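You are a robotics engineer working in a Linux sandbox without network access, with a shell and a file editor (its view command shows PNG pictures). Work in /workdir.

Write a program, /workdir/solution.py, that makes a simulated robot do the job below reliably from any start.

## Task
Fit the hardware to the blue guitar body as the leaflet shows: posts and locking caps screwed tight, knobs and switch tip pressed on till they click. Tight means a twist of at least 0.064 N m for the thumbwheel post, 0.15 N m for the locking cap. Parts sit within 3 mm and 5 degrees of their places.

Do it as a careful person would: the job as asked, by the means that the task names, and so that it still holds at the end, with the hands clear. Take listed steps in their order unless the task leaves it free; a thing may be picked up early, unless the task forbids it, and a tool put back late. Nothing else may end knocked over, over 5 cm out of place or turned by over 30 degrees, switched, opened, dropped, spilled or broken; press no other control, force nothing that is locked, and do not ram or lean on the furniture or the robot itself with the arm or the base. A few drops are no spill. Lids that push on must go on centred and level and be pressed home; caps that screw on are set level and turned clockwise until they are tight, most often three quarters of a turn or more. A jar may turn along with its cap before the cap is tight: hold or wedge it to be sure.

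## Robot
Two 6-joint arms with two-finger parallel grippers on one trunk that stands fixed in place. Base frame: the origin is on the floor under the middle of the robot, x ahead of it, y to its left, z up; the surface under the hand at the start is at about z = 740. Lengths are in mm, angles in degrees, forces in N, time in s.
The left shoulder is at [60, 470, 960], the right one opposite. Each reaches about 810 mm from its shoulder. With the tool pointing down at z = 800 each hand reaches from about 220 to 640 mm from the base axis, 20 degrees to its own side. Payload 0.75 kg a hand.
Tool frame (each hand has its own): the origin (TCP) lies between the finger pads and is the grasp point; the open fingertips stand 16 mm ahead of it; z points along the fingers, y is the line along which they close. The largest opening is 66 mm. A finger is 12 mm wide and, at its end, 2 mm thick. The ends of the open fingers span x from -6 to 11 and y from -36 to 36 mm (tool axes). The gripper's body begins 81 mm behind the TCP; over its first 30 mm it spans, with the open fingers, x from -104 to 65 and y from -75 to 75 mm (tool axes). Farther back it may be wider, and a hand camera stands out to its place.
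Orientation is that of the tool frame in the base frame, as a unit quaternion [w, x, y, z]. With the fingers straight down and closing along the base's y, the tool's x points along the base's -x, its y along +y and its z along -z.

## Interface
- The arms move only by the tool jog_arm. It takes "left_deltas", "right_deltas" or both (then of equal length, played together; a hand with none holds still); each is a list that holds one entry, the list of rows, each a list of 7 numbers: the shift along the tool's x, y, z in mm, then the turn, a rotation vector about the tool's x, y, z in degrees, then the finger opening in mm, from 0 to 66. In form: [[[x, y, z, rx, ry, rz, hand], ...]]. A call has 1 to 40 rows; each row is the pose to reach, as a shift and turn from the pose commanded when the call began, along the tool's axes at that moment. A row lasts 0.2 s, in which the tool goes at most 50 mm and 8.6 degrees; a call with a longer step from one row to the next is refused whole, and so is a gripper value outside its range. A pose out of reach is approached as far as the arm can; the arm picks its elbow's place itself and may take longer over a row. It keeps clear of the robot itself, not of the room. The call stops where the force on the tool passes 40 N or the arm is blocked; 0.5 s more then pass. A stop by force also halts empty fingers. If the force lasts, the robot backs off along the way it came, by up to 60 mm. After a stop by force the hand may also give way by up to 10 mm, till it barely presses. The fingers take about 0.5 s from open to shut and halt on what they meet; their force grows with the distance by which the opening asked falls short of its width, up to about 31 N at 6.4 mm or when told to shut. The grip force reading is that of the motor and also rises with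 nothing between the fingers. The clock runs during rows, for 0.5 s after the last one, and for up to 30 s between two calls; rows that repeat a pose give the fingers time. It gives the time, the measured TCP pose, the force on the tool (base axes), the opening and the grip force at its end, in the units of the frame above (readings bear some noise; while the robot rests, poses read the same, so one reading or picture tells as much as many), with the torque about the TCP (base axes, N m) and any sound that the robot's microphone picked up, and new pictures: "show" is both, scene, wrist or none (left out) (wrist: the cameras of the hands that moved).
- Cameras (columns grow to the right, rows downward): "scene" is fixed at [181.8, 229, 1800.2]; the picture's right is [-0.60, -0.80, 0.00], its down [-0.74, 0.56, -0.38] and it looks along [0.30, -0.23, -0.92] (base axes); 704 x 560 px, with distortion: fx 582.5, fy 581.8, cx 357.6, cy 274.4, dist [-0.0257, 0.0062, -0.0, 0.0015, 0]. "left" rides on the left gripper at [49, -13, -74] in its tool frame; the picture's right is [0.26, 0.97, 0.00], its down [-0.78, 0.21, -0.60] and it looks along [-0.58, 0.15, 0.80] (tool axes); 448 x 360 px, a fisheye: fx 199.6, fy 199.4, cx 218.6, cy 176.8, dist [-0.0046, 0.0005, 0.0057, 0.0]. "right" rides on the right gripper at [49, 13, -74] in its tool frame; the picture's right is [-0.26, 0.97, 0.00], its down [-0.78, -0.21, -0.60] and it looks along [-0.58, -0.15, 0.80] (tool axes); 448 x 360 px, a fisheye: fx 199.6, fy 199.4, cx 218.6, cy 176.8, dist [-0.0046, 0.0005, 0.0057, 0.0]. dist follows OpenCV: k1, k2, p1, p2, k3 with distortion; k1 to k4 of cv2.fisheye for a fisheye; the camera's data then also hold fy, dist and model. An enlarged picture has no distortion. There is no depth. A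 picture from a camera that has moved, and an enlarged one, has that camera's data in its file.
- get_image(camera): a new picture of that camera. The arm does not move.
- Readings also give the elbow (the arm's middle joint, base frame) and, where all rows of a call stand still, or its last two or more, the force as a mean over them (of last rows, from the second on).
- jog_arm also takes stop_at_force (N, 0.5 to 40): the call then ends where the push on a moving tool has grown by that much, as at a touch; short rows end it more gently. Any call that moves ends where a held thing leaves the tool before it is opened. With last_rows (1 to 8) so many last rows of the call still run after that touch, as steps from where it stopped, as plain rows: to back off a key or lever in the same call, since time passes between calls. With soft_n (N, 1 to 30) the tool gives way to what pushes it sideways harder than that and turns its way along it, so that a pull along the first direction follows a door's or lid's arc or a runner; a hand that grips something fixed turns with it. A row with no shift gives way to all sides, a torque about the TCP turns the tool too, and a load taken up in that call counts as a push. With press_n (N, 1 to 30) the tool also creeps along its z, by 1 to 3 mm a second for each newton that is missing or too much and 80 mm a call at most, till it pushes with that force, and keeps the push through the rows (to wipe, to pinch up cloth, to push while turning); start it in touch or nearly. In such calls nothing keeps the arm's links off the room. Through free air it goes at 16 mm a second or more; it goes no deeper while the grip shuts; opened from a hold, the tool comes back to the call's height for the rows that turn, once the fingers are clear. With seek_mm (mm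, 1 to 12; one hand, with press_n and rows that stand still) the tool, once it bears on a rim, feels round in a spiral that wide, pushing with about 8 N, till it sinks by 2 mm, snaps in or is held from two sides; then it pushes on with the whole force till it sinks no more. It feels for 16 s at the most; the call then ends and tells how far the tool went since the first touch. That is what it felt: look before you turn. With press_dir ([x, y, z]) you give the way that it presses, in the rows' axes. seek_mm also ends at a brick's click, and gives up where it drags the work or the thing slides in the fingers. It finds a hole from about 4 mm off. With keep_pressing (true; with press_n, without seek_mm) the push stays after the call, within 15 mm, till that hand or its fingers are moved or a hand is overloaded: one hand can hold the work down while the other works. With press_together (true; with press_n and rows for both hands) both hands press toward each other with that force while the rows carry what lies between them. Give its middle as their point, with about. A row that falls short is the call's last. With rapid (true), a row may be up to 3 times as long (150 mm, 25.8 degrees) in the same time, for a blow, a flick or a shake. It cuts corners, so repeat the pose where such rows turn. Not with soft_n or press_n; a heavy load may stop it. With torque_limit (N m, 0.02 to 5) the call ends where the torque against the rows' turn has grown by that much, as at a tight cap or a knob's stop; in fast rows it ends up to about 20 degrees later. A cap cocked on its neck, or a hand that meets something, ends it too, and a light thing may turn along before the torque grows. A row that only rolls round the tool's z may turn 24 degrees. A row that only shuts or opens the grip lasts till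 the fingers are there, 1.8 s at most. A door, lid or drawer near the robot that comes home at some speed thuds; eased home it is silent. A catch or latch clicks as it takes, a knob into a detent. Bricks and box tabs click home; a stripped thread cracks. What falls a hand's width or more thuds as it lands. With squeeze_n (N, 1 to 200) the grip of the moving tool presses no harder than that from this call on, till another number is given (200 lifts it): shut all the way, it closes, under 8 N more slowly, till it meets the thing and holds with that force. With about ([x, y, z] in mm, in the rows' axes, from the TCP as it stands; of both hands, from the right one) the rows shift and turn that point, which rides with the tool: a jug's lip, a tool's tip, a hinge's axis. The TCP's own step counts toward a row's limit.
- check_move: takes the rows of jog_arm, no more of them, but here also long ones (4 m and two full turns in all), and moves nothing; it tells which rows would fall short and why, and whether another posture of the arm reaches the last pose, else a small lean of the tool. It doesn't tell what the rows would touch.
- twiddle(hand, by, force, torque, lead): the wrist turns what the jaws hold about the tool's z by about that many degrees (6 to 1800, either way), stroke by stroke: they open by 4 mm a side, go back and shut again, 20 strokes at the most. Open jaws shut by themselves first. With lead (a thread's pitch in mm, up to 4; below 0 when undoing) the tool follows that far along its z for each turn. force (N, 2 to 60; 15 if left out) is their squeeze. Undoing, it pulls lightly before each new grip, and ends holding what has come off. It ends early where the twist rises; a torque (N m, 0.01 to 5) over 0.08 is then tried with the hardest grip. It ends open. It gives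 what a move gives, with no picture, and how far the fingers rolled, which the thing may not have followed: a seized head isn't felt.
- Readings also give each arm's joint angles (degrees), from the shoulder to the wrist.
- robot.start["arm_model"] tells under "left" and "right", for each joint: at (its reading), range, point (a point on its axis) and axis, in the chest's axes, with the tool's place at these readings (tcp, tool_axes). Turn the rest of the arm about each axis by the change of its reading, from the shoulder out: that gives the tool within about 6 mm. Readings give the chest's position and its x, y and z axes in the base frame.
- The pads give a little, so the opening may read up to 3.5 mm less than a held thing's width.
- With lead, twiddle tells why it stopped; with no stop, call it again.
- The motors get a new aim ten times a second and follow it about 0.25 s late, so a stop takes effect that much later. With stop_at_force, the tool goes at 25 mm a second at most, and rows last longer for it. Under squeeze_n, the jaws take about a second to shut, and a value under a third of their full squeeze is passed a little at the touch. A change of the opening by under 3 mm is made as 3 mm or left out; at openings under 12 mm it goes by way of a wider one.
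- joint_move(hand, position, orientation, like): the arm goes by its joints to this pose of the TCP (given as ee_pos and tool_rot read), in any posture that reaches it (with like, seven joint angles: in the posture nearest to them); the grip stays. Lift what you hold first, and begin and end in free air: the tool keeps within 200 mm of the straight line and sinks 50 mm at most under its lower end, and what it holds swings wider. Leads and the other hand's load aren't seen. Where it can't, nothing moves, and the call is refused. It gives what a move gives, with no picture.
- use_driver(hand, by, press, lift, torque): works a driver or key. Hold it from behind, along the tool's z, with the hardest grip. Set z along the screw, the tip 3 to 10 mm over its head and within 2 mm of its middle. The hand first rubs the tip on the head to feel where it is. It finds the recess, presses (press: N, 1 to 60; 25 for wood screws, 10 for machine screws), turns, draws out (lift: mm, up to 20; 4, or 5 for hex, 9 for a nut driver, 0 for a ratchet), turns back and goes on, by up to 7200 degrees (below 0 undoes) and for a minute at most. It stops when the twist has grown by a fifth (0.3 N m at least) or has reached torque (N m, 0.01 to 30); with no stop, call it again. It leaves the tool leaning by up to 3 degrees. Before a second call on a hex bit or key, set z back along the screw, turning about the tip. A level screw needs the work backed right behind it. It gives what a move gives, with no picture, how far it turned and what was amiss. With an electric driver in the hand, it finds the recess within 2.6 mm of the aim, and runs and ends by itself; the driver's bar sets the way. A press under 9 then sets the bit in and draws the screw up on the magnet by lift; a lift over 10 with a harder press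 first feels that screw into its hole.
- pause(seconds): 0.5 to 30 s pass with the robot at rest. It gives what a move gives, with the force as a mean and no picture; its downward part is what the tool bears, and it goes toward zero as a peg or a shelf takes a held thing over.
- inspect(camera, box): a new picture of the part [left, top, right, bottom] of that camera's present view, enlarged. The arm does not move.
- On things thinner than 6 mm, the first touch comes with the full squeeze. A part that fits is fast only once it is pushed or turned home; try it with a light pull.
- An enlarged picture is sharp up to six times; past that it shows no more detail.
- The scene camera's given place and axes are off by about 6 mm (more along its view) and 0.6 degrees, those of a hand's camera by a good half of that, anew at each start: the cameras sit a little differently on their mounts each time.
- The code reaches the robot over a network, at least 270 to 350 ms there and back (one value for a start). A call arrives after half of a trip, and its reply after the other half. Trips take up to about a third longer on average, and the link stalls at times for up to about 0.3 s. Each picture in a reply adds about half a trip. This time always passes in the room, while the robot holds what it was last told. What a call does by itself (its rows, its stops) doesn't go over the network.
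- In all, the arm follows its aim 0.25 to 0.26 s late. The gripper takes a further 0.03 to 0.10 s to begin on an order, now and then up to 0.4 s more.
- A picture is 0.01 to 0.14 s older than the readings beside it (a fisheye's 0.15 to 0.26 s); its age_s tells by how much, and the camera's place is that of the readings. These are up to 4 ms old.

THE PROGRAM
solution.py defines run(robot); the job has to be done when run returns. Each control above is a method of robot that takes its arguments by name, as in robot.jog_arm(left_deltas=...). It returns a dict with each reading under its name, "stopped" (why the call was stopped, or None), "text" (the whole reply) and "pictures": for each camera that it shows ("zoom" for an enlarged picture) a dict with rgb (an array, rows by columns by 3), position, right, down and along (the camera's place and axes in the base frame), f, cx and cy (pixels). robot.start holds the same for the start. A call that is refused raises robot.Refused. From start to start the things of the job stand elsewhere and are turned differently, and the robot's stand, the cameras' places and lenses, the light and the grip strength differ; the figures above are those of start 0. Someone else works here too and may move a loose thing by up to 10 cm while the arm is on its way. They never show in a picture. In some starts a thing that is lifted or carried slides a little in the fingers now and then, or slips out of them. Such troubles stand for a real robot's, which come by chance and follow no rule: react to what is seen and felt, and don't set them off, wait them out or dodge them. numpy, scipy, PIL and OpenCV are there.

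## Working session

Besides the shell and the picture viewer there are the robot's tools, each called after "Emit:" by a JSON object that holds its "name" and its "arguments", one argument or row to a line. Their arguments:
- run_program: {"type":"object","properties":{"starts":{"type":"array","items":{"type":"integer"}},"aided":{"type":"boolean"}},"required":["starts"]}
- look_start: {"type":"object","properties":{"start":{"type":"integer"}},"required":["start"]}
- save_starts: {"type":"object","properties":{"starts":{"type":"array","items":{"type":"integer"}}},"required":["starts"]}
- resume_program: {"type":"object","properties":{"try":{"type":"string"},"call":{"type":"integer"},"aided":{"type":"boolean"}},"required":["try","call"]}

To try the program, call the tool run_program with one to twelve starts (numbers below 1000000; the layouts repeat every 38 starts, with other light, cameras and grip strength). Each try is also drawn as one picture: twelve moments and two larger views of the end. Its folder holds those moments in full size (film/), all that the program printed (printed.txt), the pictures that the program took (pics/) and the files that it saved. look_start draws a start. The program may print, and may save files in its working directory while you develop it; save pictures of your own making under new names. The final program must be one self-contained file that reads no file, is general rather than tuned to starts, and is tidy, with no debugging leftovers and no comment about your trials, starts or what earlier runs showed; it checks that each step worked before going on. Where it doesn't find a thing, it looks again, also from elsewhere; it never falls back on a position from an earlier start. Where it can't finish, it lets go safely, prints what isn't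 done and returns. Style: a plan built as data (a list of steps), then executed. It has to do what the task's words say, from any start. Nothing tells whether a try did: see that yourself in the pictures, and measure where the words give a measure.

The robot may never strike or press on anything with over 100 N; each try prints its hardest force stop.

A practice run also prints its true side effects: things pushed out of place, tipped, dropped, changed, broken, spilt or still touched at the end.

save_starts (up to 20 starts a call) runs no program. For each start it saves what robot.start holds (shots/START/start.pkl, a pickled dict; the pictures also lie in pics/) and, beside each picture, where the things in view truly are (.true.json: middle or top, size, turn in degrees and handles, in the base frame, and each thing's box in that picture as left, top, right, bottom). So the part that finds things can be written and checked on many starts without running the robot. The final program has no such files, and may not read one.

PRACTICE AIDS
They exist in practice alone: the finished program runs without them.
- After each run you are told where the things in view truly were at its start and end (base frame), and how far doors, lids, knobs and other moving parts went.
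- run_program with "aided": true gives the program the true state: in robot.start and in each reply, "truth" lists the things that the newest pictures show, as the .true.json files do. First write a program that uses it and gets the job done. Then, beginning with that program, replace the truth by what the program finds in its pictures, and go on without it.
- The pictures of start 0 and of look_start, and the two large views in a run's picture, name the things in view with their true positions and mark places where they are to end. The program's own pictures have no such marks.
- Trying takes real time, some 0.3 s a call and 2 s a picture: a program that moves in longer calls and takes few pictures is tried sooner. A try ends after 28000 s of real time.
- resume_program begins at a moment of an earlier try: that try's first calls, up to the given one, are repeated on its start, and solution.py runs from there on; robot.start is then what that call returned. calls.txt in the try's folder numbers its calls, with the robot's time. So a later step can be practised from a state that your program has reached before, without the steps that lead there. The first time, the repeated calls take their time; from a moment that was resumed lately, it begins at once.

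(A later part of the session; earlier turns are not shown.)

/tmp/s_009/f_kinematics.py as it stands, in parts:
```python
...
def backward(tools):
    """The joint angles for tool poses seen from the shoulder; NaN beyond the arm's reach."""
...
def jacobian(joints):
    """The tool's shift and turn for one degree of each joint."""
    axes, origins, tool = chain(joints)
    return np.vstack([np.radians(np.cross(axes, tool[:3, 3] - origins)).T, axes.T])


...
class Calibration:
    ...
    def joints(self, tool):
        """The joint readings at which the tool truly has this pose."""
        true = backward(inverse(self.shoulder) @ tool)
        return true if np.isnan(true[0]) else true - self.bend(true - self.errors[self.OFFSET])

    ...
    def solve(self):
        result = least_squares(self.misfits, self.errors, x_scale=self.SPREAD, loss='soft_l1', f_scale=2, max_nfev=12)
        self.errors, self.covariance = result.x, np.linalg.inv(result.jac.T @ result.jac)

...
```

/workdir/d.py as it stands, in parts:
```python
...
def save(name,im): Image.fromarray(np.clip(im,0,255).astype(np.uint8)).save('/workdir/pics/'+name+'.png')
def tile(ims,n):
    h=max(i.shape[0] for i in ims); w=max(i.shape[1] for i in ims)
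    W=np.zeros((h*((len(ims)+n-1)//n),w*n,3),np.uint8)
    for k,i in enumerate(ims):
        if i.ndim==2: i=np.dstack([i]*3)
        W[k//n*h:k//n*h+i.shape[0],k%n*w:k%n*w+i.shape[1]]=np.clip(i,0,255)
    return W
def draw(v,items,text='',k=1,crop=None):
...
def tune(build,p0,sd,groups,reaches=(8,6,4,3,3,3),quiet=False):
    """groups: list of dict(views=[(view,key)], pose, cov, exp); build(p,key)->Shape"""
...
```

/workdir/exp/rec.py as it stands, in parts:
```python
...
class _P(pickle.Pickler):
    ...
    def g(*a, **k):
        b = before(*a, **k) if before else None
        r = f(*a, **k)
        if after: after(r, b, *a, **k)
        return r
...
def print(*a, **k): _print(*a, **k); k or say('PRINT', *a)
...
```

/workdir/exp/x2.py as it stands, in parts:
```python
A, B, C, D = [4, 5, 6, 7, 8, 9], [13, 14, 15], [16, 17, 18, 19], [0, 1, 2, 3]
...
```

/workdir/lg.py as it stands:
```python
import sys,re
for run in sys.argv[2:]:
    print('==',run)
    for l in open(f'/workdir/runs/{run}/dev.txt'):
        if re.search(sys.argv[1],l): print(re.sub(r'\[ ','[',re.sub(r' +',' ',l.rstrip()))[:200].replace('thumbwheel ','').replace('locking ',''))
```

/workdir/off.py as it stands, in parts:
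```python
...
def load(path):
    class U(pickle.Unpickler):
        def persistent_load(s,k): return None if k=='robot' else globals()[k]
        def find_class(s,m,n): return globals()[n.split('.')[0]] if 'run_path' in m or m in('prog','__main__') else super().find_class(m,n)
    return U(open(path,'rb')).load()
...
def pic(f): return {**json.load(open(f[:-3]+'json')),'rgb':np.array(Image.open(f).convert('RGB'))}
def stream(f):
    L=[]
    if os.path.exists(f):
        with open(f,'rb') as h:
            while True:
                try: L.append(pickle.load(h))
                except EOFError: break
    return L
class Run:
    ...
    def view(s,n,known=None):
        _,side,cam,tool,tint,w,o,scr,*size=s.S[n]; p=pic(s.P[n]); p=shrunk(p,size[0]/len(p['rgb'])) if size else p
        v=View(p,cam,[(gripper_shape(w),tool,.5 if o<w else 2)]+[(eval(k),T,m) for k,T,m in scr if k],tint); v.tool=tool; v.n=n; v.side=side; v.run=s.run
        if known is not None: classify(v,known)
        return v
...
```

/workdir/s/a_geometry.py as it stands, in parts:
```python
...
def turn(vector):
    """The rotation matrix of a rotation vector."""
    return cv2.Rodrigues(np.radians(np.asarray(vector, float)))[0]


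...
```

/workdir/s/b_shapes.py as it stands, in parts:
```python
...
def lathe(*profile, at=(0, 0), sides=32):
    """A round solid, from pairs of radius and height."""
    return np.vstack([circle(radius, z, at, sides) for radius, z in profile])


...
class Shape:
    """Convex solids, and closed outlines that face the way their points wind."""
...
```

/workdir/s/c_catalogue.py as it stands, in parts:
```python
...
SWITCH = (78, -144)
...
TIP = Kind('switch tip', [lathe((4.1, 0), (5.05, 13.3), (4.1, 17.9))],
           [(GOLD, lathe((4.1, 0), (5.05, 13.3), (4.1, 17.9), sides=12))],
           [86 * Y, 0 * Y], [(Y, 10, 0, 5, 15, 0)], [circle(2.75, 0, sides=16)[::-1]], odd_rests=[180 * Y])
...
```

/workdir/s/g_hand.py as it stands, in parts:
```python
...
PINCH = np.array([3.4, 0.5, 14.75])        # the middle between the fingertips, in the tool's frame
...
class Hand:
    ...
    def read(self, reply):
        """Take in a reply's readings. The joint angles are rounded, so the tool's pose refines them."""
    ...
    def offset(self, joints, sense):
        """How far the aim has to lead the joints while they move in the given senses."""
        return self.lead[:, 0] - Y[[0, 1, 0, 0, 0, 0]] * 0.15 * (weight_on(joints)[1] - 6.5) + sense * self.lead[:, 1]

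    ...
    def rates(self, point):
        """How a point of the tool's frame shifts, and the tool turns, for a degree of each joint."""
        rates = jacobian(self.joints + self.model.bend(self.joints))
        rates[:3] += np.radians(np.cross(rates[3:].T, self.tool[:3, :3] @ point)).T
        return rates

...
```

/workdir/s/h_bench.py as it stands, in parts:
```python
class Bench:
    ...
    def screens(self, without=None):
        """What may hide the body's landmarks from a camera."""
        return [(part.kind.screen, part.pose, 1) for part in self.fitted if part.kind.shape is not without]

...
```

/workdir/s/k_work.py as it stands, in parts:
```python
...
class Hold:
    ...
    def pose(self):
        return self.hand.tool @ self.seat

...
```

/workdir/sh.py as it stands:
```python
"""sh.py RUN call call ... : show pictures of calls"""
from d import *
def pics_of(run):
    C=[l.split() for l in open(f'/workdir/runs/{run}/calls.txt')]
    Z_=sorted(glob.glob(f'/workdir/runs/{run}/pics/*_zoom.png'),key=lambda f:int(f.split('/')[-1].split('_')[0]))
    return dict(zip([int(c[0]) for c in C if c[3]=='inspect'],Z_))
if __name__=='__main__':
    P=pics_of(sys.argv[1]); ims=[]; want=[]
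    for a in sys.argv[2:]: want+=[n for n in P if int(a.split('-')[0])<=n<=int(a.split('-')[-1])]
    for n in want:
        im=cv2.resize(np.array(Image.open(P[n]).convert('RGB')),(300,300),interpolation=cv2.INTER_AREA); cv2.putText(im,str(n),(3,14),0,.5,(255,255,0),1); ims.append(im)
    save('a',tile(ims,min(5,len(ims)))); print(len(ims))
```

View /workdir/pics/a.png

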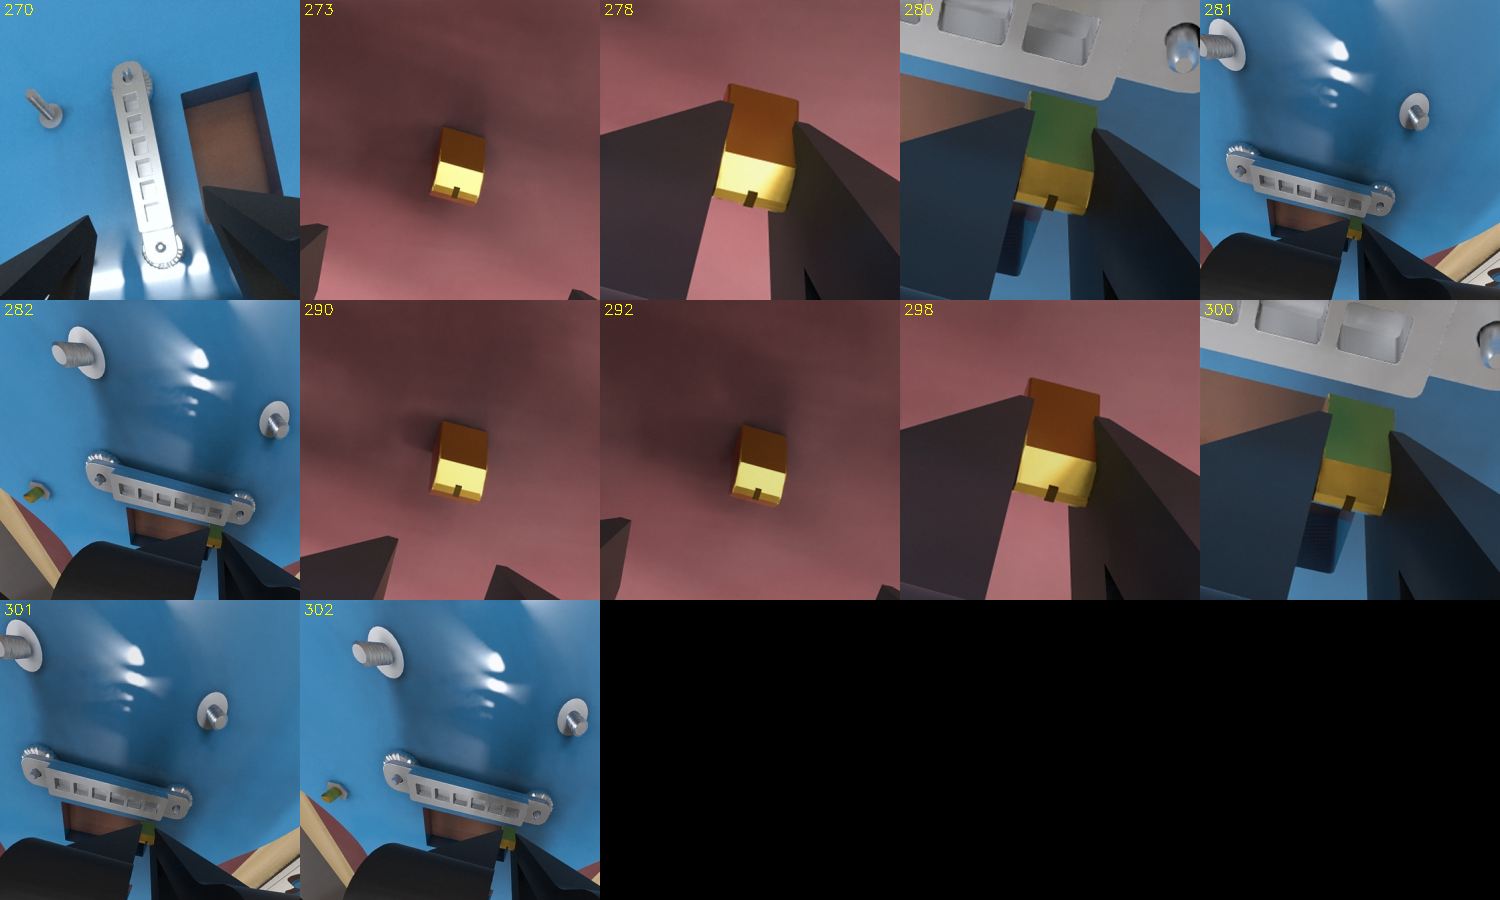

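```bash
cd /workdir && python3 lg.py '^\[(3[1-9]|40)\d .*(lowered|sink|again|meas|mate|body)' 010_start0; python3 lg.py '^\[(3[5-9]\d|40\d) ' 010_start5 | head -50;  python3 sh.py 010_start7 65-106
```

```text
== 010_start0
[311 874] again saddle [67.2 250.1 -37. ] t1 h-69 sc0.81 [-0.95 -0.32 0.56]
[313 877] again saddle [67.1 250. -37. ] t1 h-68 sc0.80 [-0.08 -0.01 0.03]
[319 887] measure [-1.63 -0.17 -0.32 -0.34 -0.24 -0.79] sc 0.95 y 0.31 w 6.8
[321 892] measure [0.03 -0. 0.18 -0.29 0.07 0.03] sc 0.91 y 0.28 w 6.6
[322 892] body [-0.16 -0.11 0.37 -0.09 -0.12 0.2 ] sc 0.70 seen 221
[323 892] mate [-0.13 0.2 0.47 -0.04 0.04 0.28] sc 0.68 seen 276
[331 908] lowered 12.8 [27. 42.25 13.07] F [-1.3, 0.0, 1.2]
[334 918] sink 5.0 [68.24 248.87 -41.43] -> [67.67 248.96 -43.83] F [0.8, 0.7, -0.2]
[336 920] again saddle [67.3 248.7 -36.9] t1 h116 sc0.79 [-0.3 -0.19 -0.04]
[338 923] again saddle [67.4 248.5 -36.9] t1 h113 sc0.80 [0.07 -0.1 -0.03]
[343 931] measure [-1.37 -0.23 -0.19 0. -0.45 -0.93] sc 0.94 y 0.30 w 6.8
[345 937] measure [0.35 0.08 0.37 0.22 2.43 0.3 ] sc 0.88 y 0.40 w 6.6
[346 937] body [-0.06 -0.22 0.65 -0.08 -0.13 0.21] sc 0.70 seen 221
[347 937] mate [-0.48 0.27 0.47 -0.03 0.02 0.1 ] sc 0.66 seen 275
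[351 946] lowered 13.1 [26.91 41.98 12.86] F [0.2, 0.9, 0.6]
[354 955] sink 3.7 [67.03 247.67 -42.74] -> [66.45 247.69 -44.72] F [0.8, -0.8, 0.6]
[356 957] again saddle [66. 247.4 -37. ] t1 h-63 sc0.79 [-0.64 -0.34 0.73]
[358 960] again saddle [66.2 247.3 -37.1] t1 h-66 sc0.79 [0.23 -0.05 -0.03]
[364 970] measure [-0.87 -0.05 -0.57 -0.01 -0.35 -0.54] sc 0.96 y 0.47 w 6.6
[366 975] measure [-0.02 -0.02 0.32 0.81 0.05 0.51] sc 0.92 y 0.53 w 6.6
[367 975] body [-0.38 -0.26 0.34 -0.08 -0.11 0.18] sc 0.70 seen 220
[368 975] mate [-0.24 0.26 0.48 -0.03 0. -0.14] sc 0.69 seen 281
[376 991] lowered 12.8 [27.24 41.52 13.91] F [-1.5, 1.1, 2.2]
[379 1000] sink 5.0 [67.7 247.75 -41.41] -> [66.78 248.2 -43.92] F [0.2, 1.5, -0.3]
[381 1002] again saddle [65.8 247.5 -37. ] t0 h-64 sc0.82 [-0.88 -0.71 -0.04]
[383 1005] again saddle [65.9 247.5 -37. ] t1 h-65 sc0.80 [0.07 -0.06 -0.02]
[388 1013] measure [-0.69 -0.11 -0.36 -0.32 -0.68 -0.67] sc 0.93 y 0.37 w 6.8
[390 1019] measure [0.03 -0.02 0.09 0.96 0. 0.62] sc 0.85 y 0.44 w 6.6
[391 1019] body [-0.13 -0.25 0.57 -0.08 -0.15 0.21] sc 0.69 seen 219
[392 1019] mate [-0.21 -0.17 0.44 -0.03 0.03 -0.1 ] sc 0.65 seen 280
[397 1030] lowered 13.0 [25.96 42.99 12.75] F [-0.4, 1.1, -0.7]
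[400 1039] sink 4.9 [66.34 249.62 -41.46] -> [65.2 250.47 -44.56] F [0.7, 0.6, 1.3]
[402 1042] again saddle [64.2 250. -36.9] t1 h-62 sc0.81 [-0.88 -0.4 0.69]
== 010_start5
[351 918] measure [-0.46 0.12 -2.41 1.13 0.03 0.72] sc 0.86 y 0.80 w 8.6
[353 924] measure [0.31 0.25 -0.81 0.45 -0. -0.68] sc 0.89 y 1.00 w 8.6
[354 924] body [1.52 0.11 -0.68 0.44 -0. 0.19] sc 0.97 seen 97
[355 924] mate [-0.04 -0.22 -0.01 -0. 0. 0.01] sc 0.85 seen 10
[356 927] settle [-0.09 0.11 -0.69] -> [-0.09 0.11 -0.69] [-0. 0.04 0.15] 0 calls
[359 933] lowered 8.3 [88.47 -142.6 12.68] F [1.3, 0.6, 1.9]
[360 933] measure_on 14.3 [0.75 0.44 -1.82 -0.41 -0.78 -0.48] sc 0.82 y 1.34 w 8.6
[361 933] mate [0.16 -0.63 -0.02 0. 0. 0. ] sc 0.67 seen 7
[363 938] settle [8.25 0.7 -2.52] -> [0.3 0.26 -0.21] [0.85 -0.18 -0.09] 2 calls
[364 939] sink 6.8 [80.53 -144.43 16.58] -> [80.62 -144.16 16.68] F [-2.7, -0.8, 3.3]
[365 941] sink 7.9 [80.62 -144.16 16.68] -> [80.89 -144.06 16.68] F [-0.3, -0.3, 4.2]
[366 941] measure_on 16.7 [0.07 0.1 0.04 -0.42 0.52 -0.26] sc 0.83 y 1.37 w 8.2
[367 941] mate [-0.53 -0.44 -0.01 0. -0. -0. ] sc 0.95 seen 1
[368 944] settle [1.02 0.87 -0.14] -> [-0.4 -0.2 -0.46] [0.7 -0.28 0.12] 1 calls
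[369 946] sink 6.5 [79.3 -145.33 16.32] -> [79.64 -146.63 14.07] F [-0.6, 0.6, 1.7]
[370 946] measure_on 14.1 [-0.07 -0. 0.12 -0.26 -0.06 0.09] sc 0.84 y 1.36 w 8.2
[371 946] mate [0.27 0.22 0.01 -0. 0. 0.01] sc 0.91 seen 2
[374 952] settle [-0.31 -1.62 -2.72] -> [0.33 -0.35 0.18] [0.28 -0.57 -0.28] 3 calls
[375 953] sink 7.1 [80.31 -145.25 16.96] -> [79.81 -145.83 15.1 ] F [-0.1, 0.2, -0.3]
[376 955] sink 6.3 [79.81 -145.83 15.1 ] -> [80.07 -145.95 15.41] F [-0.5, -0.9, 1.3]
[377 955] measure_on 15.4 [-0.1 -0.06 -0.01 -0.17 -0.64 0.21] sc 0.85 y 1.32 w 8.2
[378 955] mate [-0.16 -0.13 -0. 0. -0. -0. ] sc 0.91 seen 2
[379 958] settle [0.22 -1.26 -1.51] -> [0.42 0.11 0.67] [0.43 -0.29 -0.54] 1 calls
[380 960] sink 7.6 [80.23 -144.93 17.44] -> [80.17 -144.95 15.82] F [0.0, -1.9, 2.7]
[381 961] sink 7.0 [80.17 -144.95 15.82] -> [80.33 -145.13 15.71] F [-1.1, -1.5, 3.0]
[382 961] measure_on 15.7 [0.04 0.03 -0.13 -0.23 -0.12 0.05] sc 0.85 y 1.34 w 8.2
[383 961] mate [0.23 0.19 0. -0. 0. 0. ] sc 0.92 seen 2
[386 967] settle [0.29 -0.41 -1.12] -> [-0.36 0.01 -0.17] [0.5 -0.82 -0.27] 3 calls
[387 969] sink 6.8 [79.48 -144.84 16.61] -> [79.37 -144.72 16.51] F [0.7, -0.2, 2.7]
[388 971] sink 7.7 [79.37 -144.72 16.51] -> [79.47 -144.71 16.48] F [1.3, 0.9, 1.7]
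[389 971] measure_on 16.5 [-0.03 -0.01 0.04 -0.18 -0.04 0.13] sc 0.86 y 1.33 w 8.2
[390 971] mate [-0.05 -0.04 -0. 0. -0. 0. ] sc 0.92 seen 2
[390 971] settle [0.05 0.17 -0.33] -> [0.05 0.17 -0.33] [0.66 -0.48 -0.71] 0 calls
[391 974] sink 6.6 [79.64 -144.82 16.45] -> [79.54 -144.67 16.43] F [-0.2, -0.4, 2.6]
[392 975] sink 7.6 [79.54 -144.67 16.43] -> [79.67 -144.6 16.31] F [1.7, 0.5, 5.1]
[393 975] measure_on 16.3 [-0.03 -0.01 0.04 -0.32 -0.02 0.13] sc 0.86 y 1.32 w 8.2
[394 975] mate [-0.23 -0.19 -0.01 0. -0. 0. ] sc 0.98 seen 1
[398 983] settle [0.18 0.65 -0.53] -> [0.35 -0.09 -0.26] [0.23 -0.69 -1.03] 4 calls
[399 985] sink 6.7 [79.7 -145.37 16.52] -> [79.82 -146.34 14.37] F [2.2, -0.2, 0.1]
[400 985] measure_on 14.4 [0.01 0.03 -0.11 -0.17 -0.28 0.07] sc 0.85 y 1.34 w 8.2
[401 985] mate [0.16 0.13 0. 0. -0. 0. ] sc 0.91 seen 2
[402 988] settle [0.27 -1.59 -2.46] -> [0.02 -0.46 0.47] [0.96 -0.71 -1. ] 1 calls
[403 989] sink 7.4 [79.55 -145.51 17.25] -> [79.6 -146.46 13.98] F [0.9, -0.4, 0.7]
[404 989] measure_on 14.0 [-0.05 -0. 0.08 -0.31 -0.09 0.08] sc 0.85 y 1.33 w 8.2
[405 989] mate [-0.01 -0.01 -0. 0. -0. -0. ] sc 0.90 seen 2
[409 997] settle [0.28 -1.57 -2.85] -> [-0.06 -0.35 0.13] [0.04 -0.2 -0.07] 4 calls
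12
```

View /workdir/pics/a.png

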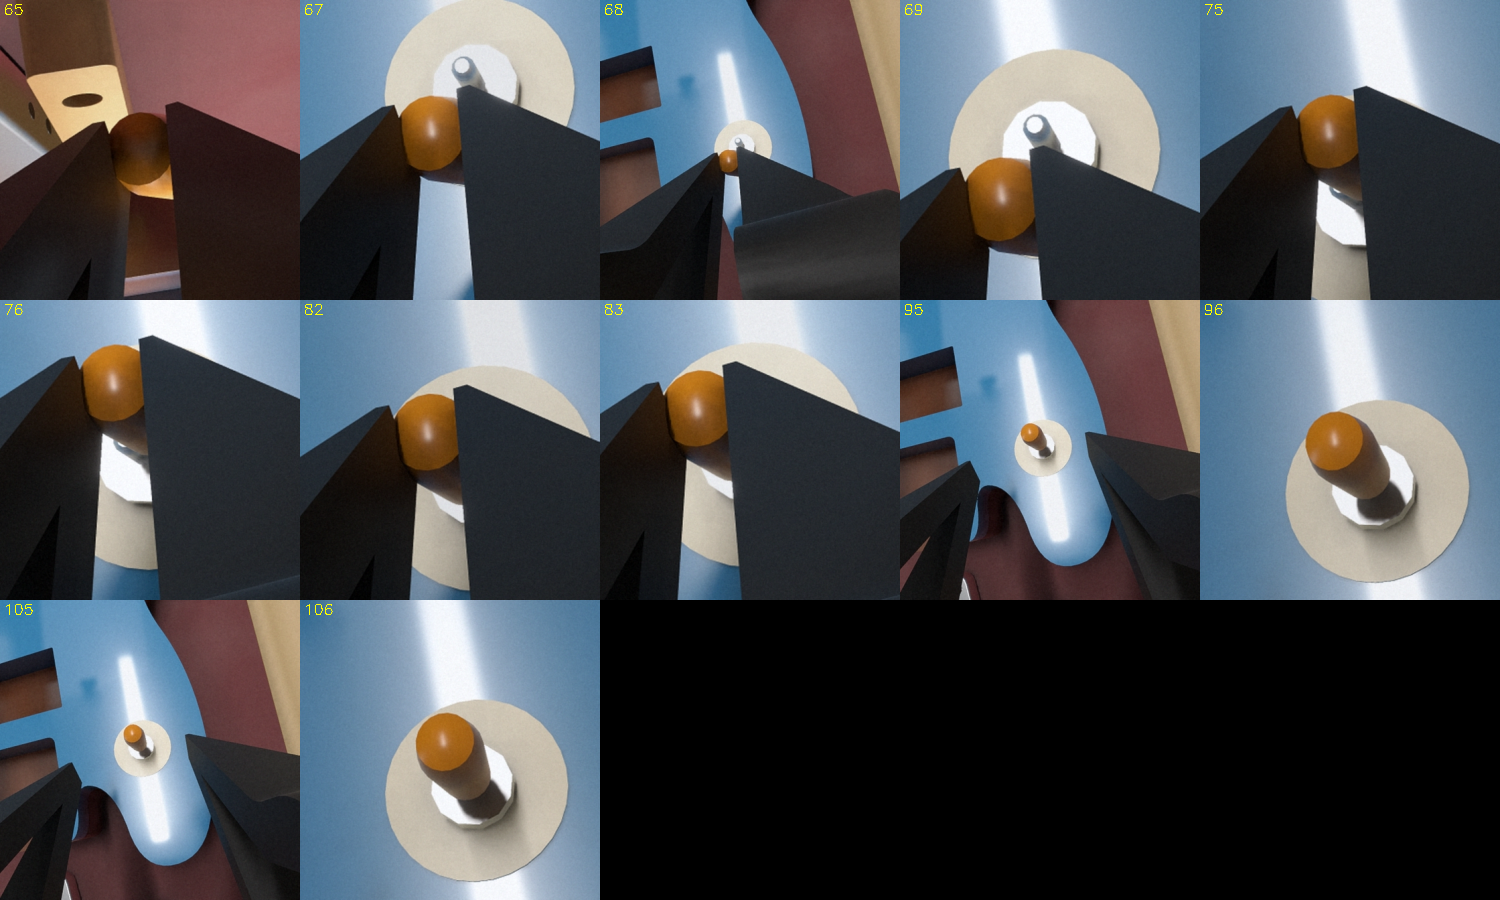

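```bash
cd /workdir && cat > m1.py <<'E'
from off import *
R=Run('010_start0'); ims=[]
for n in (280,300,345):
    ims.append(cv2.resize(pic(R.P[n])['rgb'][:220,100:448],None,fx=1.45,fy=1.45,interpolation=cv2.INTER_CUBIC))
R=Run('010_start5')
for n in (351,353,355,360,366,370):
    f=[f for f in R.F if f[0]==n]; b=max(f,key=lambda f:f[5][1]); v=R.view(n)
    ims.append(cv2.resize(draw(v,[(eval(b[2]),b[5][0])],str(n)),(400,400)))
save('a',tile(ims,3))
E
python3 m1.py; python3 lg.py 'plan.*tip|again.*tip' 010_start5
```

```text
== 010_start5
[54 141] plan tailpiece [120.7 -370.8 -37.7] t0 h51 sc0.87 right via tailpiece [-138. -62. -37.6] t0 h-90 sc0.87 lean 7 8 tips [-0.39 0. 3.03] open 23.6
[67 169] plan tailpiece [-136.9 -63.1 -37.2] t4 h-90 sc0.70 left final lean 23 23 tips [0.57 0. 4.61] open 23.6
[99 223] plan cap [184.8 -213.4 -47.5] t0 h-1 sc0.77 right via cap [-138. -22. -38.] t0 h-90 sc0.77 lean -30 -30 tips [-1.73 0. 6.25] open 26.0
[114 264] plan cap [-139.6 -23. -38.5] t2 h-93 sc0.66 left final lean 15 15 tips [-0.39 0. 3.8 ] open 26.0
[208 542] plan cap [-25.5 -375.8 -38.3] t0 h0 sc0.79 right final lean -38 -38 tips [-2.5 0. 5.28] open 26.0
[342 901] plan switch tip [-122.2 -347.7 -39.4] t86 h156 sc0.68 right final lean 26 -60 tips [-1.6 0. 6.77] open 16.0
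[344 906] again switch tip [-122.2 -347.4 -39.3] t85 h156 sc0.83 [-0.04 0.29 0.15]
[484 1101] again switch tip [-118.7 -346.6 -39.3] t87 h155 sc0.83 [2.15 -1.05 -3.95]
```

View /workdir/pics/a.png

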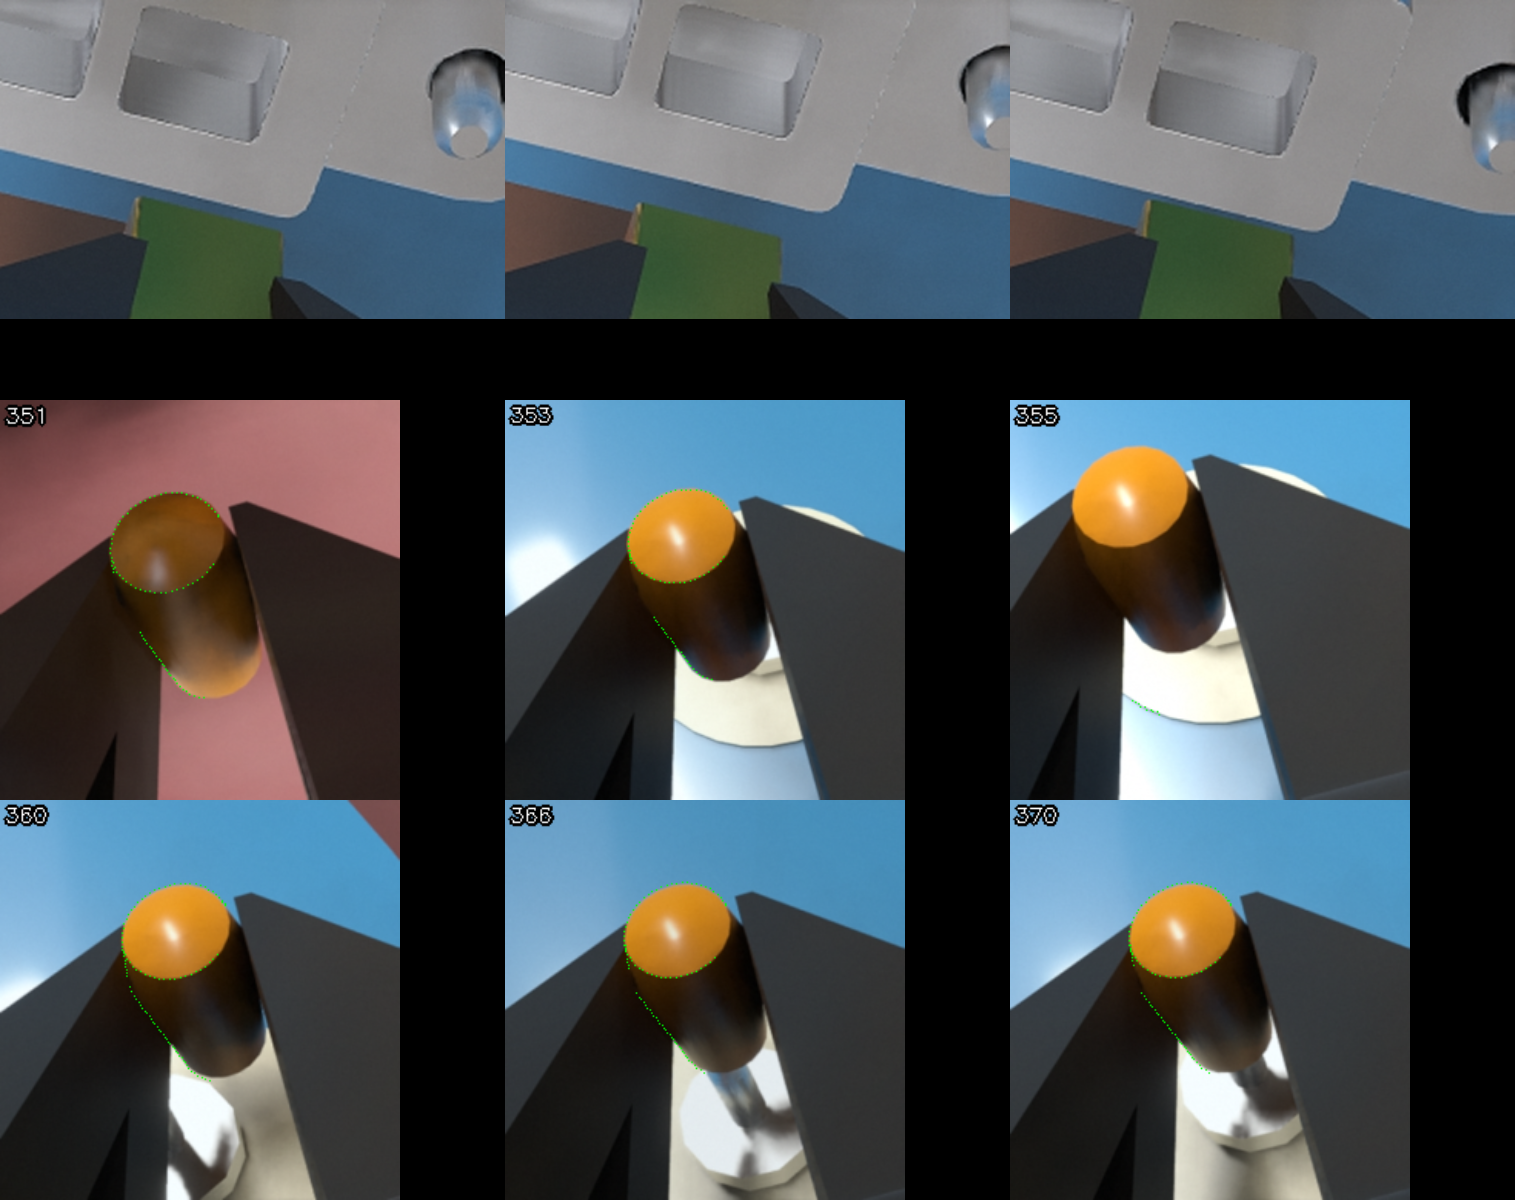

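```bash
cd /workdir && python3 lg.py 'push|SOUND' 010_start7 | cut -c1-110; cat > m2.py <<'E'
from off import *
G=[]
for run,ns in (('010_start7',(69,96,106)),('010_start5',(366,370))):
    R=Run(run)
    for n in ns:
        v=R.view(n); f=[f for f in R.F if f[0]<=n and f[2] in('LANDMARKS',)][-1]; T=f[5][0]@pose((*SWITCH,0))
        if n in (96,106): v.screens.append((TIP.screen,[f for f in R.F if f[0]==n][0][5][0],1))
        G.append(dict(views=[(v,0)],pose=T,cov=[1,1,.5,.2,.2,.2],exp=T))
def build(p,k): return Shape([lathe((p[0],0),(p[0],.8),sides=48),lathe((p[1],.8),(p[1],p[2]),sides=24),lathe((p[3],p[2]),(p[3],15))])
p=tune(build,[16,7,4,1.7],[1,1,2,.3],G[:3],reaches=(14,10,8,6,4,3,3))
save('a',tile([draw(g['views'][0][0],[(build(p,0),g['pose'])]) for g in G[:3]],3))
E
python3 m2.py
```

```text
== 010_start7
[89 205] push [-0. -0. -10.] [77.95 -148.54 8.68] F [5.52, 5.79, 18.42] False
[91 208] push [-0. -0. -15.] [71.94 -164.17 -12. ] F None False
[101 224] push [-0. -0. -15.] [71.92 -165.73 1.25] F [2.7, 2.5, 15.01] False
[126 267] push [-0. -0. -10.] [-91.61 18.4 3.44] F [0.16, 0.2, 11.92] False
[127 268] push [-0. -0. -15.] [-91.69 18.2 3.27] F [2.51, 3.53, 15.95] False
[128 270] push [-0. -0. -20.] [-91.69 17.53 3.17] F [5.18, 8.43, 17.58] False
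[140 290] SOUND heard: snap
[140 290] push [-0. -0. -15.] [-91.67 16.81 20.11] F [3.95, 6.59, 16.69] True
[167 335] push [-0. -0. -10.] [-107.77 71.9 3.66] F [3.01, 4.38, 11.27] False
[168 337] push [-0. -0. -15.] [-108.09 71.26 3.03] F [6.7, 10.92, 16.53] False
[169 339] push [-0. -0. -20.] [-108.71 70.24 1.91] F [7.5, 12.8, 17.47] False
[182 360] SOUND heard: snap
[182 360] push [-0. -0. -15.] [-108.06 70.48 20.28] F [4.54, 6.59, 16.99] True
[215 417] SOUND heard: snap
[215 417] push [-0. -0. -10.] [-92.55 127.46 2.37] F [0.66, 3.04, 13.73] True
p [16.07  6.93  4.37  1.75] 
  sd [0.06 0.06 0.28 0.08] score 0.82
```

View /workdir/pics/a.png

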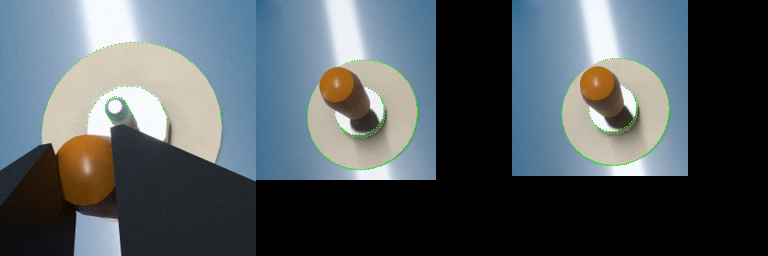

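```bash
cd /workdir && cat > m3.py <<'E'
from off import *
L={c[0]:c for c in stream('runs/010_start7/log.pkl')}
f=load('runs/010_start7/state_54_19.pkl'); h=f.hands[1]
for n in [88,89,100,101,125,126,127,128,129,139,140,166,167,168,169,181,182,214,215]:
    r=L[n][3]; h.read({**r,'pictures':{}}); 
    F=np.array(r.get('right_mean force',r['right_ft_force'])); T=np.array(r['right_ft_torque'])
    J=jacobian(h.joints); tau=np.degrees(J[:3].T@F)/1000+J[3:].T@T
    print(n,h.joints,'F',F,'T',T,'tau',tau,'unit',np.degrees(h.rates(PINCH)[:3].T@Z)/1000)
print(L[140][3]['text'])
E
python3 m3.py
```

```text
88 [17.74 51.11 63.66 49.53 61.66 86.83] F [2.9 0.6 1.4] T [0.08 0.11 0.03] tau [-0.55 -1.11 -1.15  0.39 -0.44  0.05] unit [ 0.   -0.59 -0.32  0.13  0.02 -0.  ]
89 [18.4  50.49 63.7  45.5  61.01 86.61] F [ 5.52  5.79 18.42] T [ 0.37  0.02 -0.07] tau [  1.23 -11.72  -7.78   3.27  -0.89   0.06] unit [ 0.   -0.59 -0.32  0.12  0.01 -0.  ]
100 [18.1  50.49 63.61 48.78 62.14 88.1 ] F [-3.9 -1.3  1.5] T [-0.04 -0.07 -0.06] tau [ 0.47 -0.42  0.58 -0.07  0.69 -0.  ] unit [ 0.   -0.59 -0.32  0.13  0.01 -0.  ]
101 [18.44 51.39 63.92 40.34 61.59 88.03] F [ 2.7   2.5  15.01] T [0.22 0.06 0.01] tau [ 0.5  -9.09 -5.48  2.11 -0.34  0.02] unit [ 0.   -0.58 -0.3   0.11  0.01 -0.  ]
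125 [53.48 47.51 63.68  3.51 54.88 -4.59] F [-0.5 -1.5  3.3] T [-0.17  0.09  0.01] tau [-0.26 -1.54 -0.44 -0.09  0.32 -0.01] unit [ 0.   -0.59 -0.33  0.01 -0.05  0.  ]
126 [53.58 47.61 63.47  3.12 55.27 -4.36] F [ 0.16  0.2  11.92] T [ 0.2  -0.15  0.01] tau [ 0.   -7.31 -4.23  0.09 -0.86 -0.02] unit [ 0.   -0.59 -0.33  0.01 -0.05  0.  ]
127 [53.67 47.76 63.18  2.82 55.65 -4.18] F [ 2.51  3.53 15.95] T [ 0.2  -0.16  0.01] tau [  0.02 -10.27  -6.77   0.13  -1.83  -0.02] unit [ 0.   -0.59 -0.33  0.   -0.05  0.  ]
128 [53.75 47.79 63.1   2.42 55.89 -4.07] F [ 5.18  8.43 17.58] T [ 0.2  -0.22  0.04] tau [  0.45 -12.05  -8.99   0.2   -3.01  -0.06] unit [ 0.   -0.59 -0.33  0.   -0.05  0.  ]
129 [53.75 47.81 62.91  2.6  56.1  -4.2 ] F [-1.47 -1.38 -0.34] T [ 0.12 -0.08  0.03] tau [ 0.26  0.34  0.56  0.05  0.26 -0.03] unit [ 0.   -0.59 -0.33  0.   -0.05  0.  ]
139 [53.41 47.08 61.42  3.41 58.02 -4.58] F [1.7 3.5 4.7] T [-0.13  0.11 -0.02] tau [ 0.37 -3.1  -2.49  0.2  -0.79  0.03] unit [ 0.   -0.6  -0.33  0.01 -0.05  0.  ]
140 [53.51 47.18 61.46  2.9  58.17 -4.42] F [ 3.95  6.59 16.69] T [-0.09  0.07 -0.01] tau [  0.36 -10.73  -7.61   0.29  -2.13   0.02] unit [ 0.   -0.59 -0.33  0.   -0.05  0.  ]
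166 [58.16 49.91 61.01  1.21 47.22  0.23] F [-1.2 -2.5 -0.5] T [ 0.12 -0.07 -0.04] tau [-0.22  0.57  0.84 -0.03  0.41  0.04] unit [ 0.   -0.63 -0.36 -0.   -0.08  0.  ]
167 [58.15 49.98 60.9   1.19 47.39  0.2 ] F [ 3.01  4.38 11.27] T [ 0.2  -0.2   0.03] tau [-0.14 -8.06 -5.82 -0.07 -2.09 -0.06] unit [ 0.   -0.63 -0.36 -0.   -0.08  0.  ]
168 [58.12 49.96 61.02  1.3  47.42  0.07] F [ 6.7  10.92 16.53] T [-0.04 -0.06  0.04] tau [  0.05 -12.14  -9.6   -0.    -3.59  -0.06] unit [ 0.   -0.63 -0.36  0.   -0.08  0.  ]
169 [58.16 50.07 60.92  1.13 47.82  0.31] F [ 7.5  12.8  17.47] T [ 0.33 -0.22  0.01] tau [  0.2  -13.41 -10.91   0.1   -4.42  -0.02] unit [ 0.   -0.63 -0.36 -0.   -0.08  0.  ]
181 [58.12 49.36 58.7   1.08 50.19  0.46] F [1.1 1.1 2.7] T [-0.1   0.09 -0.01] tau [-0.24 -1.75 -1.26 -0.02 -0.35  0.02] unit [ 0.   -0.63 -0.36 -0.   -0.08  0.  ]
182 [58.11 49.5  58.59  1.02 50.79  0.61] F [ 4.54  6.59 16.99] T [-0.08 -0.03  0.03] tau [ -0.22 -11.59  -8.25  -0.08  -2.66  -0.05] unit [ 0.   -0.63 -0.36 -0.   -0.08  0.  ]
214 [ 54.25  52.74  68.02  55.21  21.73 113.51] F [-0.4  0.2 -1.2] T [-0.01  0.02  0.05] tau [ 0.35  0.84  0.51 -0.06  0.19 -0.02] unit [ 0.   -0.68 -0.41  0.05 -0.06 -0.  ]
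215 [ 54.36  52.88  67.81  53.71  21.79 113.63] F [ 0.66  3.04 13.73] T [ 0.35  0.02 -0.09] tau [ 0.57 -9.91 -6.51  1.08 -1.07  0.13] unit [ 0.   -0.68 -0.41  0.05 -0.07 -0.  ]
time: 290.0
left_ee_pos: [312.5, 476.7, 1016.5]
left_tool_rot: [0.011, 0.028, 0.999, 0.024]
left_ft_force: [0.3, 0.0, 0.9]
left_mean force: [0.11, -0.12, 0.13]
left_ft_torque: [0.02, -0.01, 0.04]
left_grip_width: 66.1
left_finger_force: 0.1
left_joint angles: [0.7, -20.4, 0.0, 119.2, -2.8, 79.9, -2.0]
left_elbow: [10.9, 470.9, 1261.9]
right_ee_pos: [404.2, 9.8, 830.1]
right_tool_rot: [0.095, -0.472, 0.874, 0.069]
right_ft_force: [4.8, 8.3, 17.9]
right_mean force: [3.95, 6.59, 16.69]
right_ft_torque: [-0.09, 0.07, -0.01]
right_grip_width: 0.0
right_finger_force: 22.1
right_joint angles: [53.5, 47.2, 0.0, 61.5, 2.9, 58.2, -4.4]
right_elbow: [214.9, -261.2, 1120.0]
right joints allow a turn about the tool's z of: [180.0, -170.0]
chest position: [-0.1, -0.1, 960.0]
chest axes: [[1.0, 0.0, 0.0002], [0.0, 1.0, -0.0001], [-0.0002, 0.0001, 1.0]]
heard: snap
```

```bash
cd /workdir && cat > m3.py <<'E'
from off import *
def aims(run,side,h):
    cmd=None; out={}
    for n,name,k,r in stream(f'runs/{run}/log.pkl'):
        if name=='joint_move' and k['hand']==side: cmd=pose(np.array(k['position'])-h.base,Rotation.from_quat(np.roll(k['orientation'],-1)).as_matrix())
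        if name=='jog_arm' and side+'_deltas' in k:
            row=k[side+'_deltas'][0][-1]; cmd=cmd@pose(row[:3],turn(row[3:6]))
        if name in('jog_arm','joint_move') and cmd is not None:
            h.read({**r,'pictures':{}}); out[n]=(backward(cmd),h.joints.copy(),r)
    return out
if __name__=='__main__':
  f=load('runs/010_start7/state_54_19.pkl'); h=f.hands[1]; A=aims('010_start7','right',h)
  for n in [88,89,100,101,125,126,127,128,129,139,140,166,167,168,169,181,182,214,215]:
    a,q,r=A[n]; h.joints=q
    F=np.array(r.get('right_mean force',r['right_ft_force'])); T=np.array(r['right_ft_torque'])
    J=jacobian(q); tau=np.degrees(J[:3].T@F)/1000+J[3:].T@T; lag=a-q-h.offset(q,0); m=-lag*h.STIFFNESS
    W=np.linalg.solve(np.c_[np.degrees(J[:3].T)/1000,J[3:].T],m)
    print(n,'lag',lag,'motor',m,'read',tau,'W',W[:3].round(1),W[3:].round(1),F.round(1))
E
python3 m3.py
```

```text
88 lag [ 0.07  0.52 -0.22  0.16  0.22 -0.09] motor [-0.05 -2.38  0.89 -0.03 -0.15  0.02] read [-0.55 -1.11 -1.15  0.39 -0.44  0.05] W [-15.1  -4.7   3.8] [ 0.1 -2.3 -2.2] [2.9 0.6 1.4]
89 lag [-0.66  3.    0.93 -2.85  0.69  0.17] motor [  0.5  -13.86  -3.68   0.52  -0.45  -0.03] read [  1.23 -11.72  -7.78   3.27  -0.89   0.06] W [-25.8  -7.   23.4] [-1.4 -4.4 -3.7] [ 5.5  5.8 18.4]
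100 lag [ 0.    0.42 -0.    0.26  0.19 -0.08] motor [-0.   -1.96  0.01 -0.05 -0.13  0.02] read [ 0.47 -0.42  0.58 -0.07  0.69 -0.  ] W [-7.4 -2.2  3.2] [-0.2 -1.2 -1.1] [-3.9 -1.3  1.5]
101 lag [-0.35  1.98  0.98 -1.74  0.4   0.03] motor [ 0.26 -9.17 -3.88  0.32 -0.26 -0.01] read [ 0.5  -9.09 -5.48  2.11 -0.34  0.02] W [-6.3 -1.3 16.2] [-1.3 -1.4 -0.9] [ 2.7  2.5 15. ]
125 lag [-0.1   0.25 -0.2   0.33  0.   -0.28] motor [ 0.08 -1.18  0.8  -0.06 -0.    0.05] read [-0.26 -1.54 -0.44 -0.09  0.32 -0.01] W [-6.4 -8.2  1.2] [ 1.5 -1.3 -0.2] [-0.5 -1.5  3.3]
126 lag [-0.2   2.2   0.67  0.3   0.91 -0.49] motor [  0.15 -10.2   -2.67  -0.05  -0.59   0.09] read [ 0.   -7.31 -4.23  0.09 -0.86 -0.02] W [-13.2 -17.   15.8] [ 3.  -2.7 -0.4] [ 0.2  0.2 11.9]
127 lag [-0.18  2.8   1.17  0.14  1.28 -0.43] motor [  0.13 -12.93  -4.63  -0.03  -0.83   0.08] read [  0.02 -10.27  -6.77   0.13  -1.83  -0.02] W [-11.3 -14.5  20.6] [ 2.6 -2.3 -0.3] [ 2.5  3.5 16. ]
128 lag [-0.18  3.55  1.36  0.21  1.79 -0.35] motor [  0.13 -16.42  -5.4   -0.04  -1.15   0.06] read [  0.45 -12.05  -8.99   0.2   -3.01  -0.06] W [-16.5 -21.7  25.6] [ 4.  -3.4 -0.3] [ 5.2  8.4 17.6]
129 lag [-0.1   0.23 -0.32  0.18  0.3  -0.12] motor [ 0.07 -1.05  1.27 -0.03 -0.19  0.02] read [ 0.26  0.34  0.56  0.05  0.26 -0.03] W [ -8.7 -11.4   0.2] [ 2.3 -1.8 -0.2] [-1.5 -1.4 -0.3]
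139 lag [-0.15  0.78 -0.22  0.33  0.38 -0.2 ] motor [ 0.11 -3.61  0.87 -0.06 -0.25  0.04] read [ 0.37 -3.1  -2.49  0.2  -0.79  0.03] W [-13.5 -17.6   3.5] [ 3.4 -2.8 -0.3] [1.7 3.5 4.7]
140 lag [-0.27  2.94  1.01  0.11  1.17 -0.4 ] motor [  0.2  -13.6   -3.98  -0.02  -0.75   0.07] read [  0.36 -10.73  -7.61   0.29  -2.13   0.02] W [-16.4 -21.2  20.4] [ 3.8 -3.3 -0.4] [ 4.   6.6 16.7]
166 lag [-0.05  0.52 -0.38 -0.03  0.06  0.12] motor [ 0.03 -2.41  1.51  0.   -0.04 -0.02] read [-0.22  0.57  0.84 -0.03  0.41  0.04] W [-11.4 -18.4   2.7] [ 3.3 -2.  -0. ] [-1.2 -2.5 -0.5]
167 lag [-0.11  2.52  0.9   0.36  1.35 -0.13] motor [  0.08 -11.66  -3.57  -0.06  -0.87   0.02] read [-0.14 -8.06 -5.82 -0.07 -2.09 -0.06] W [-11.9 -18.6  18.1] [ 3.  -2.1 -0.2] [ 3.   4.4 11.3]
168 lag [-0.08  3.28  1.13  0.27  2.08 -0.03] motor [  0.06 -15.18  -4.46  -0.05  -1.34   0.01] read [  0.05 -12.14  -9.6   -0.    -3.59  -0.06] W [-16.5 -26.1  23. ] [ 4.5 -3.  -0.2] [ 6.7 10.9 16.5]
169 lag [-0.15  3.84  1.79  0.52  2.31 -0.39] motor [  0.12 -17.74  -7.08  -0.09  -1.49   0.07] read [  0.2  -13.41 -10.91   0.1   -4.42  -0.02] W [-11.6 -17.8  28.1] [ 2.7 -2.1 -0.3] [ 7.5 12.8 17.5]
181 lag [-0.04  0.76 -0.14  0.07  0.14 -0.11] motor [ 0.03 -3.52  0.55 -0.01 -0.09  0.02] read [-0.24 -1.75 -1.26 -0.02 -0.35  0.02] W [-10.5 -16.6   4.2] [ 2.9 -1.9 -0.1] [1.1 1.1 2.7]
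182 lag [-0.05  3.14  1.53  0.31  1.33 -0.34] motor [  0.03 -14.51  -6.05  -0.06  -0.86   0.06] read [ -0.22 -11.59  -8.25  -0.08  -2.66  -0.05] W [ -8.3 -12.8  23.2] [ 1.6 -1.2 -0.2] [ 4.5  6.6 17. ]
214 lag [-0.08  0.46 -0.35  0.41  0.15 -0.2 ] motor [ 0.06 -2.14  1.38 -0.07 -0.1   0.04] read [ 0.35  0.84  0.51 -0.06  0.19 -0.02] W [ -9.8 -12.8   4.9] [ 0.7 -1.2 -1.2] [-0.4  0.2 -1.2]
215 lag [-0.23  2.61  1.17 -0.77  1.21 -0.69] motor [  0.17 -12.07  -4.63   0.14  -0.78   0.13] read [ 0.57 -9.91 -6.51  1.08 -1.07  0.13] W [-7.1 -7.4 22.1] [-2.  -0.7 -1.4] [ 0.7  3.  13.7]
```

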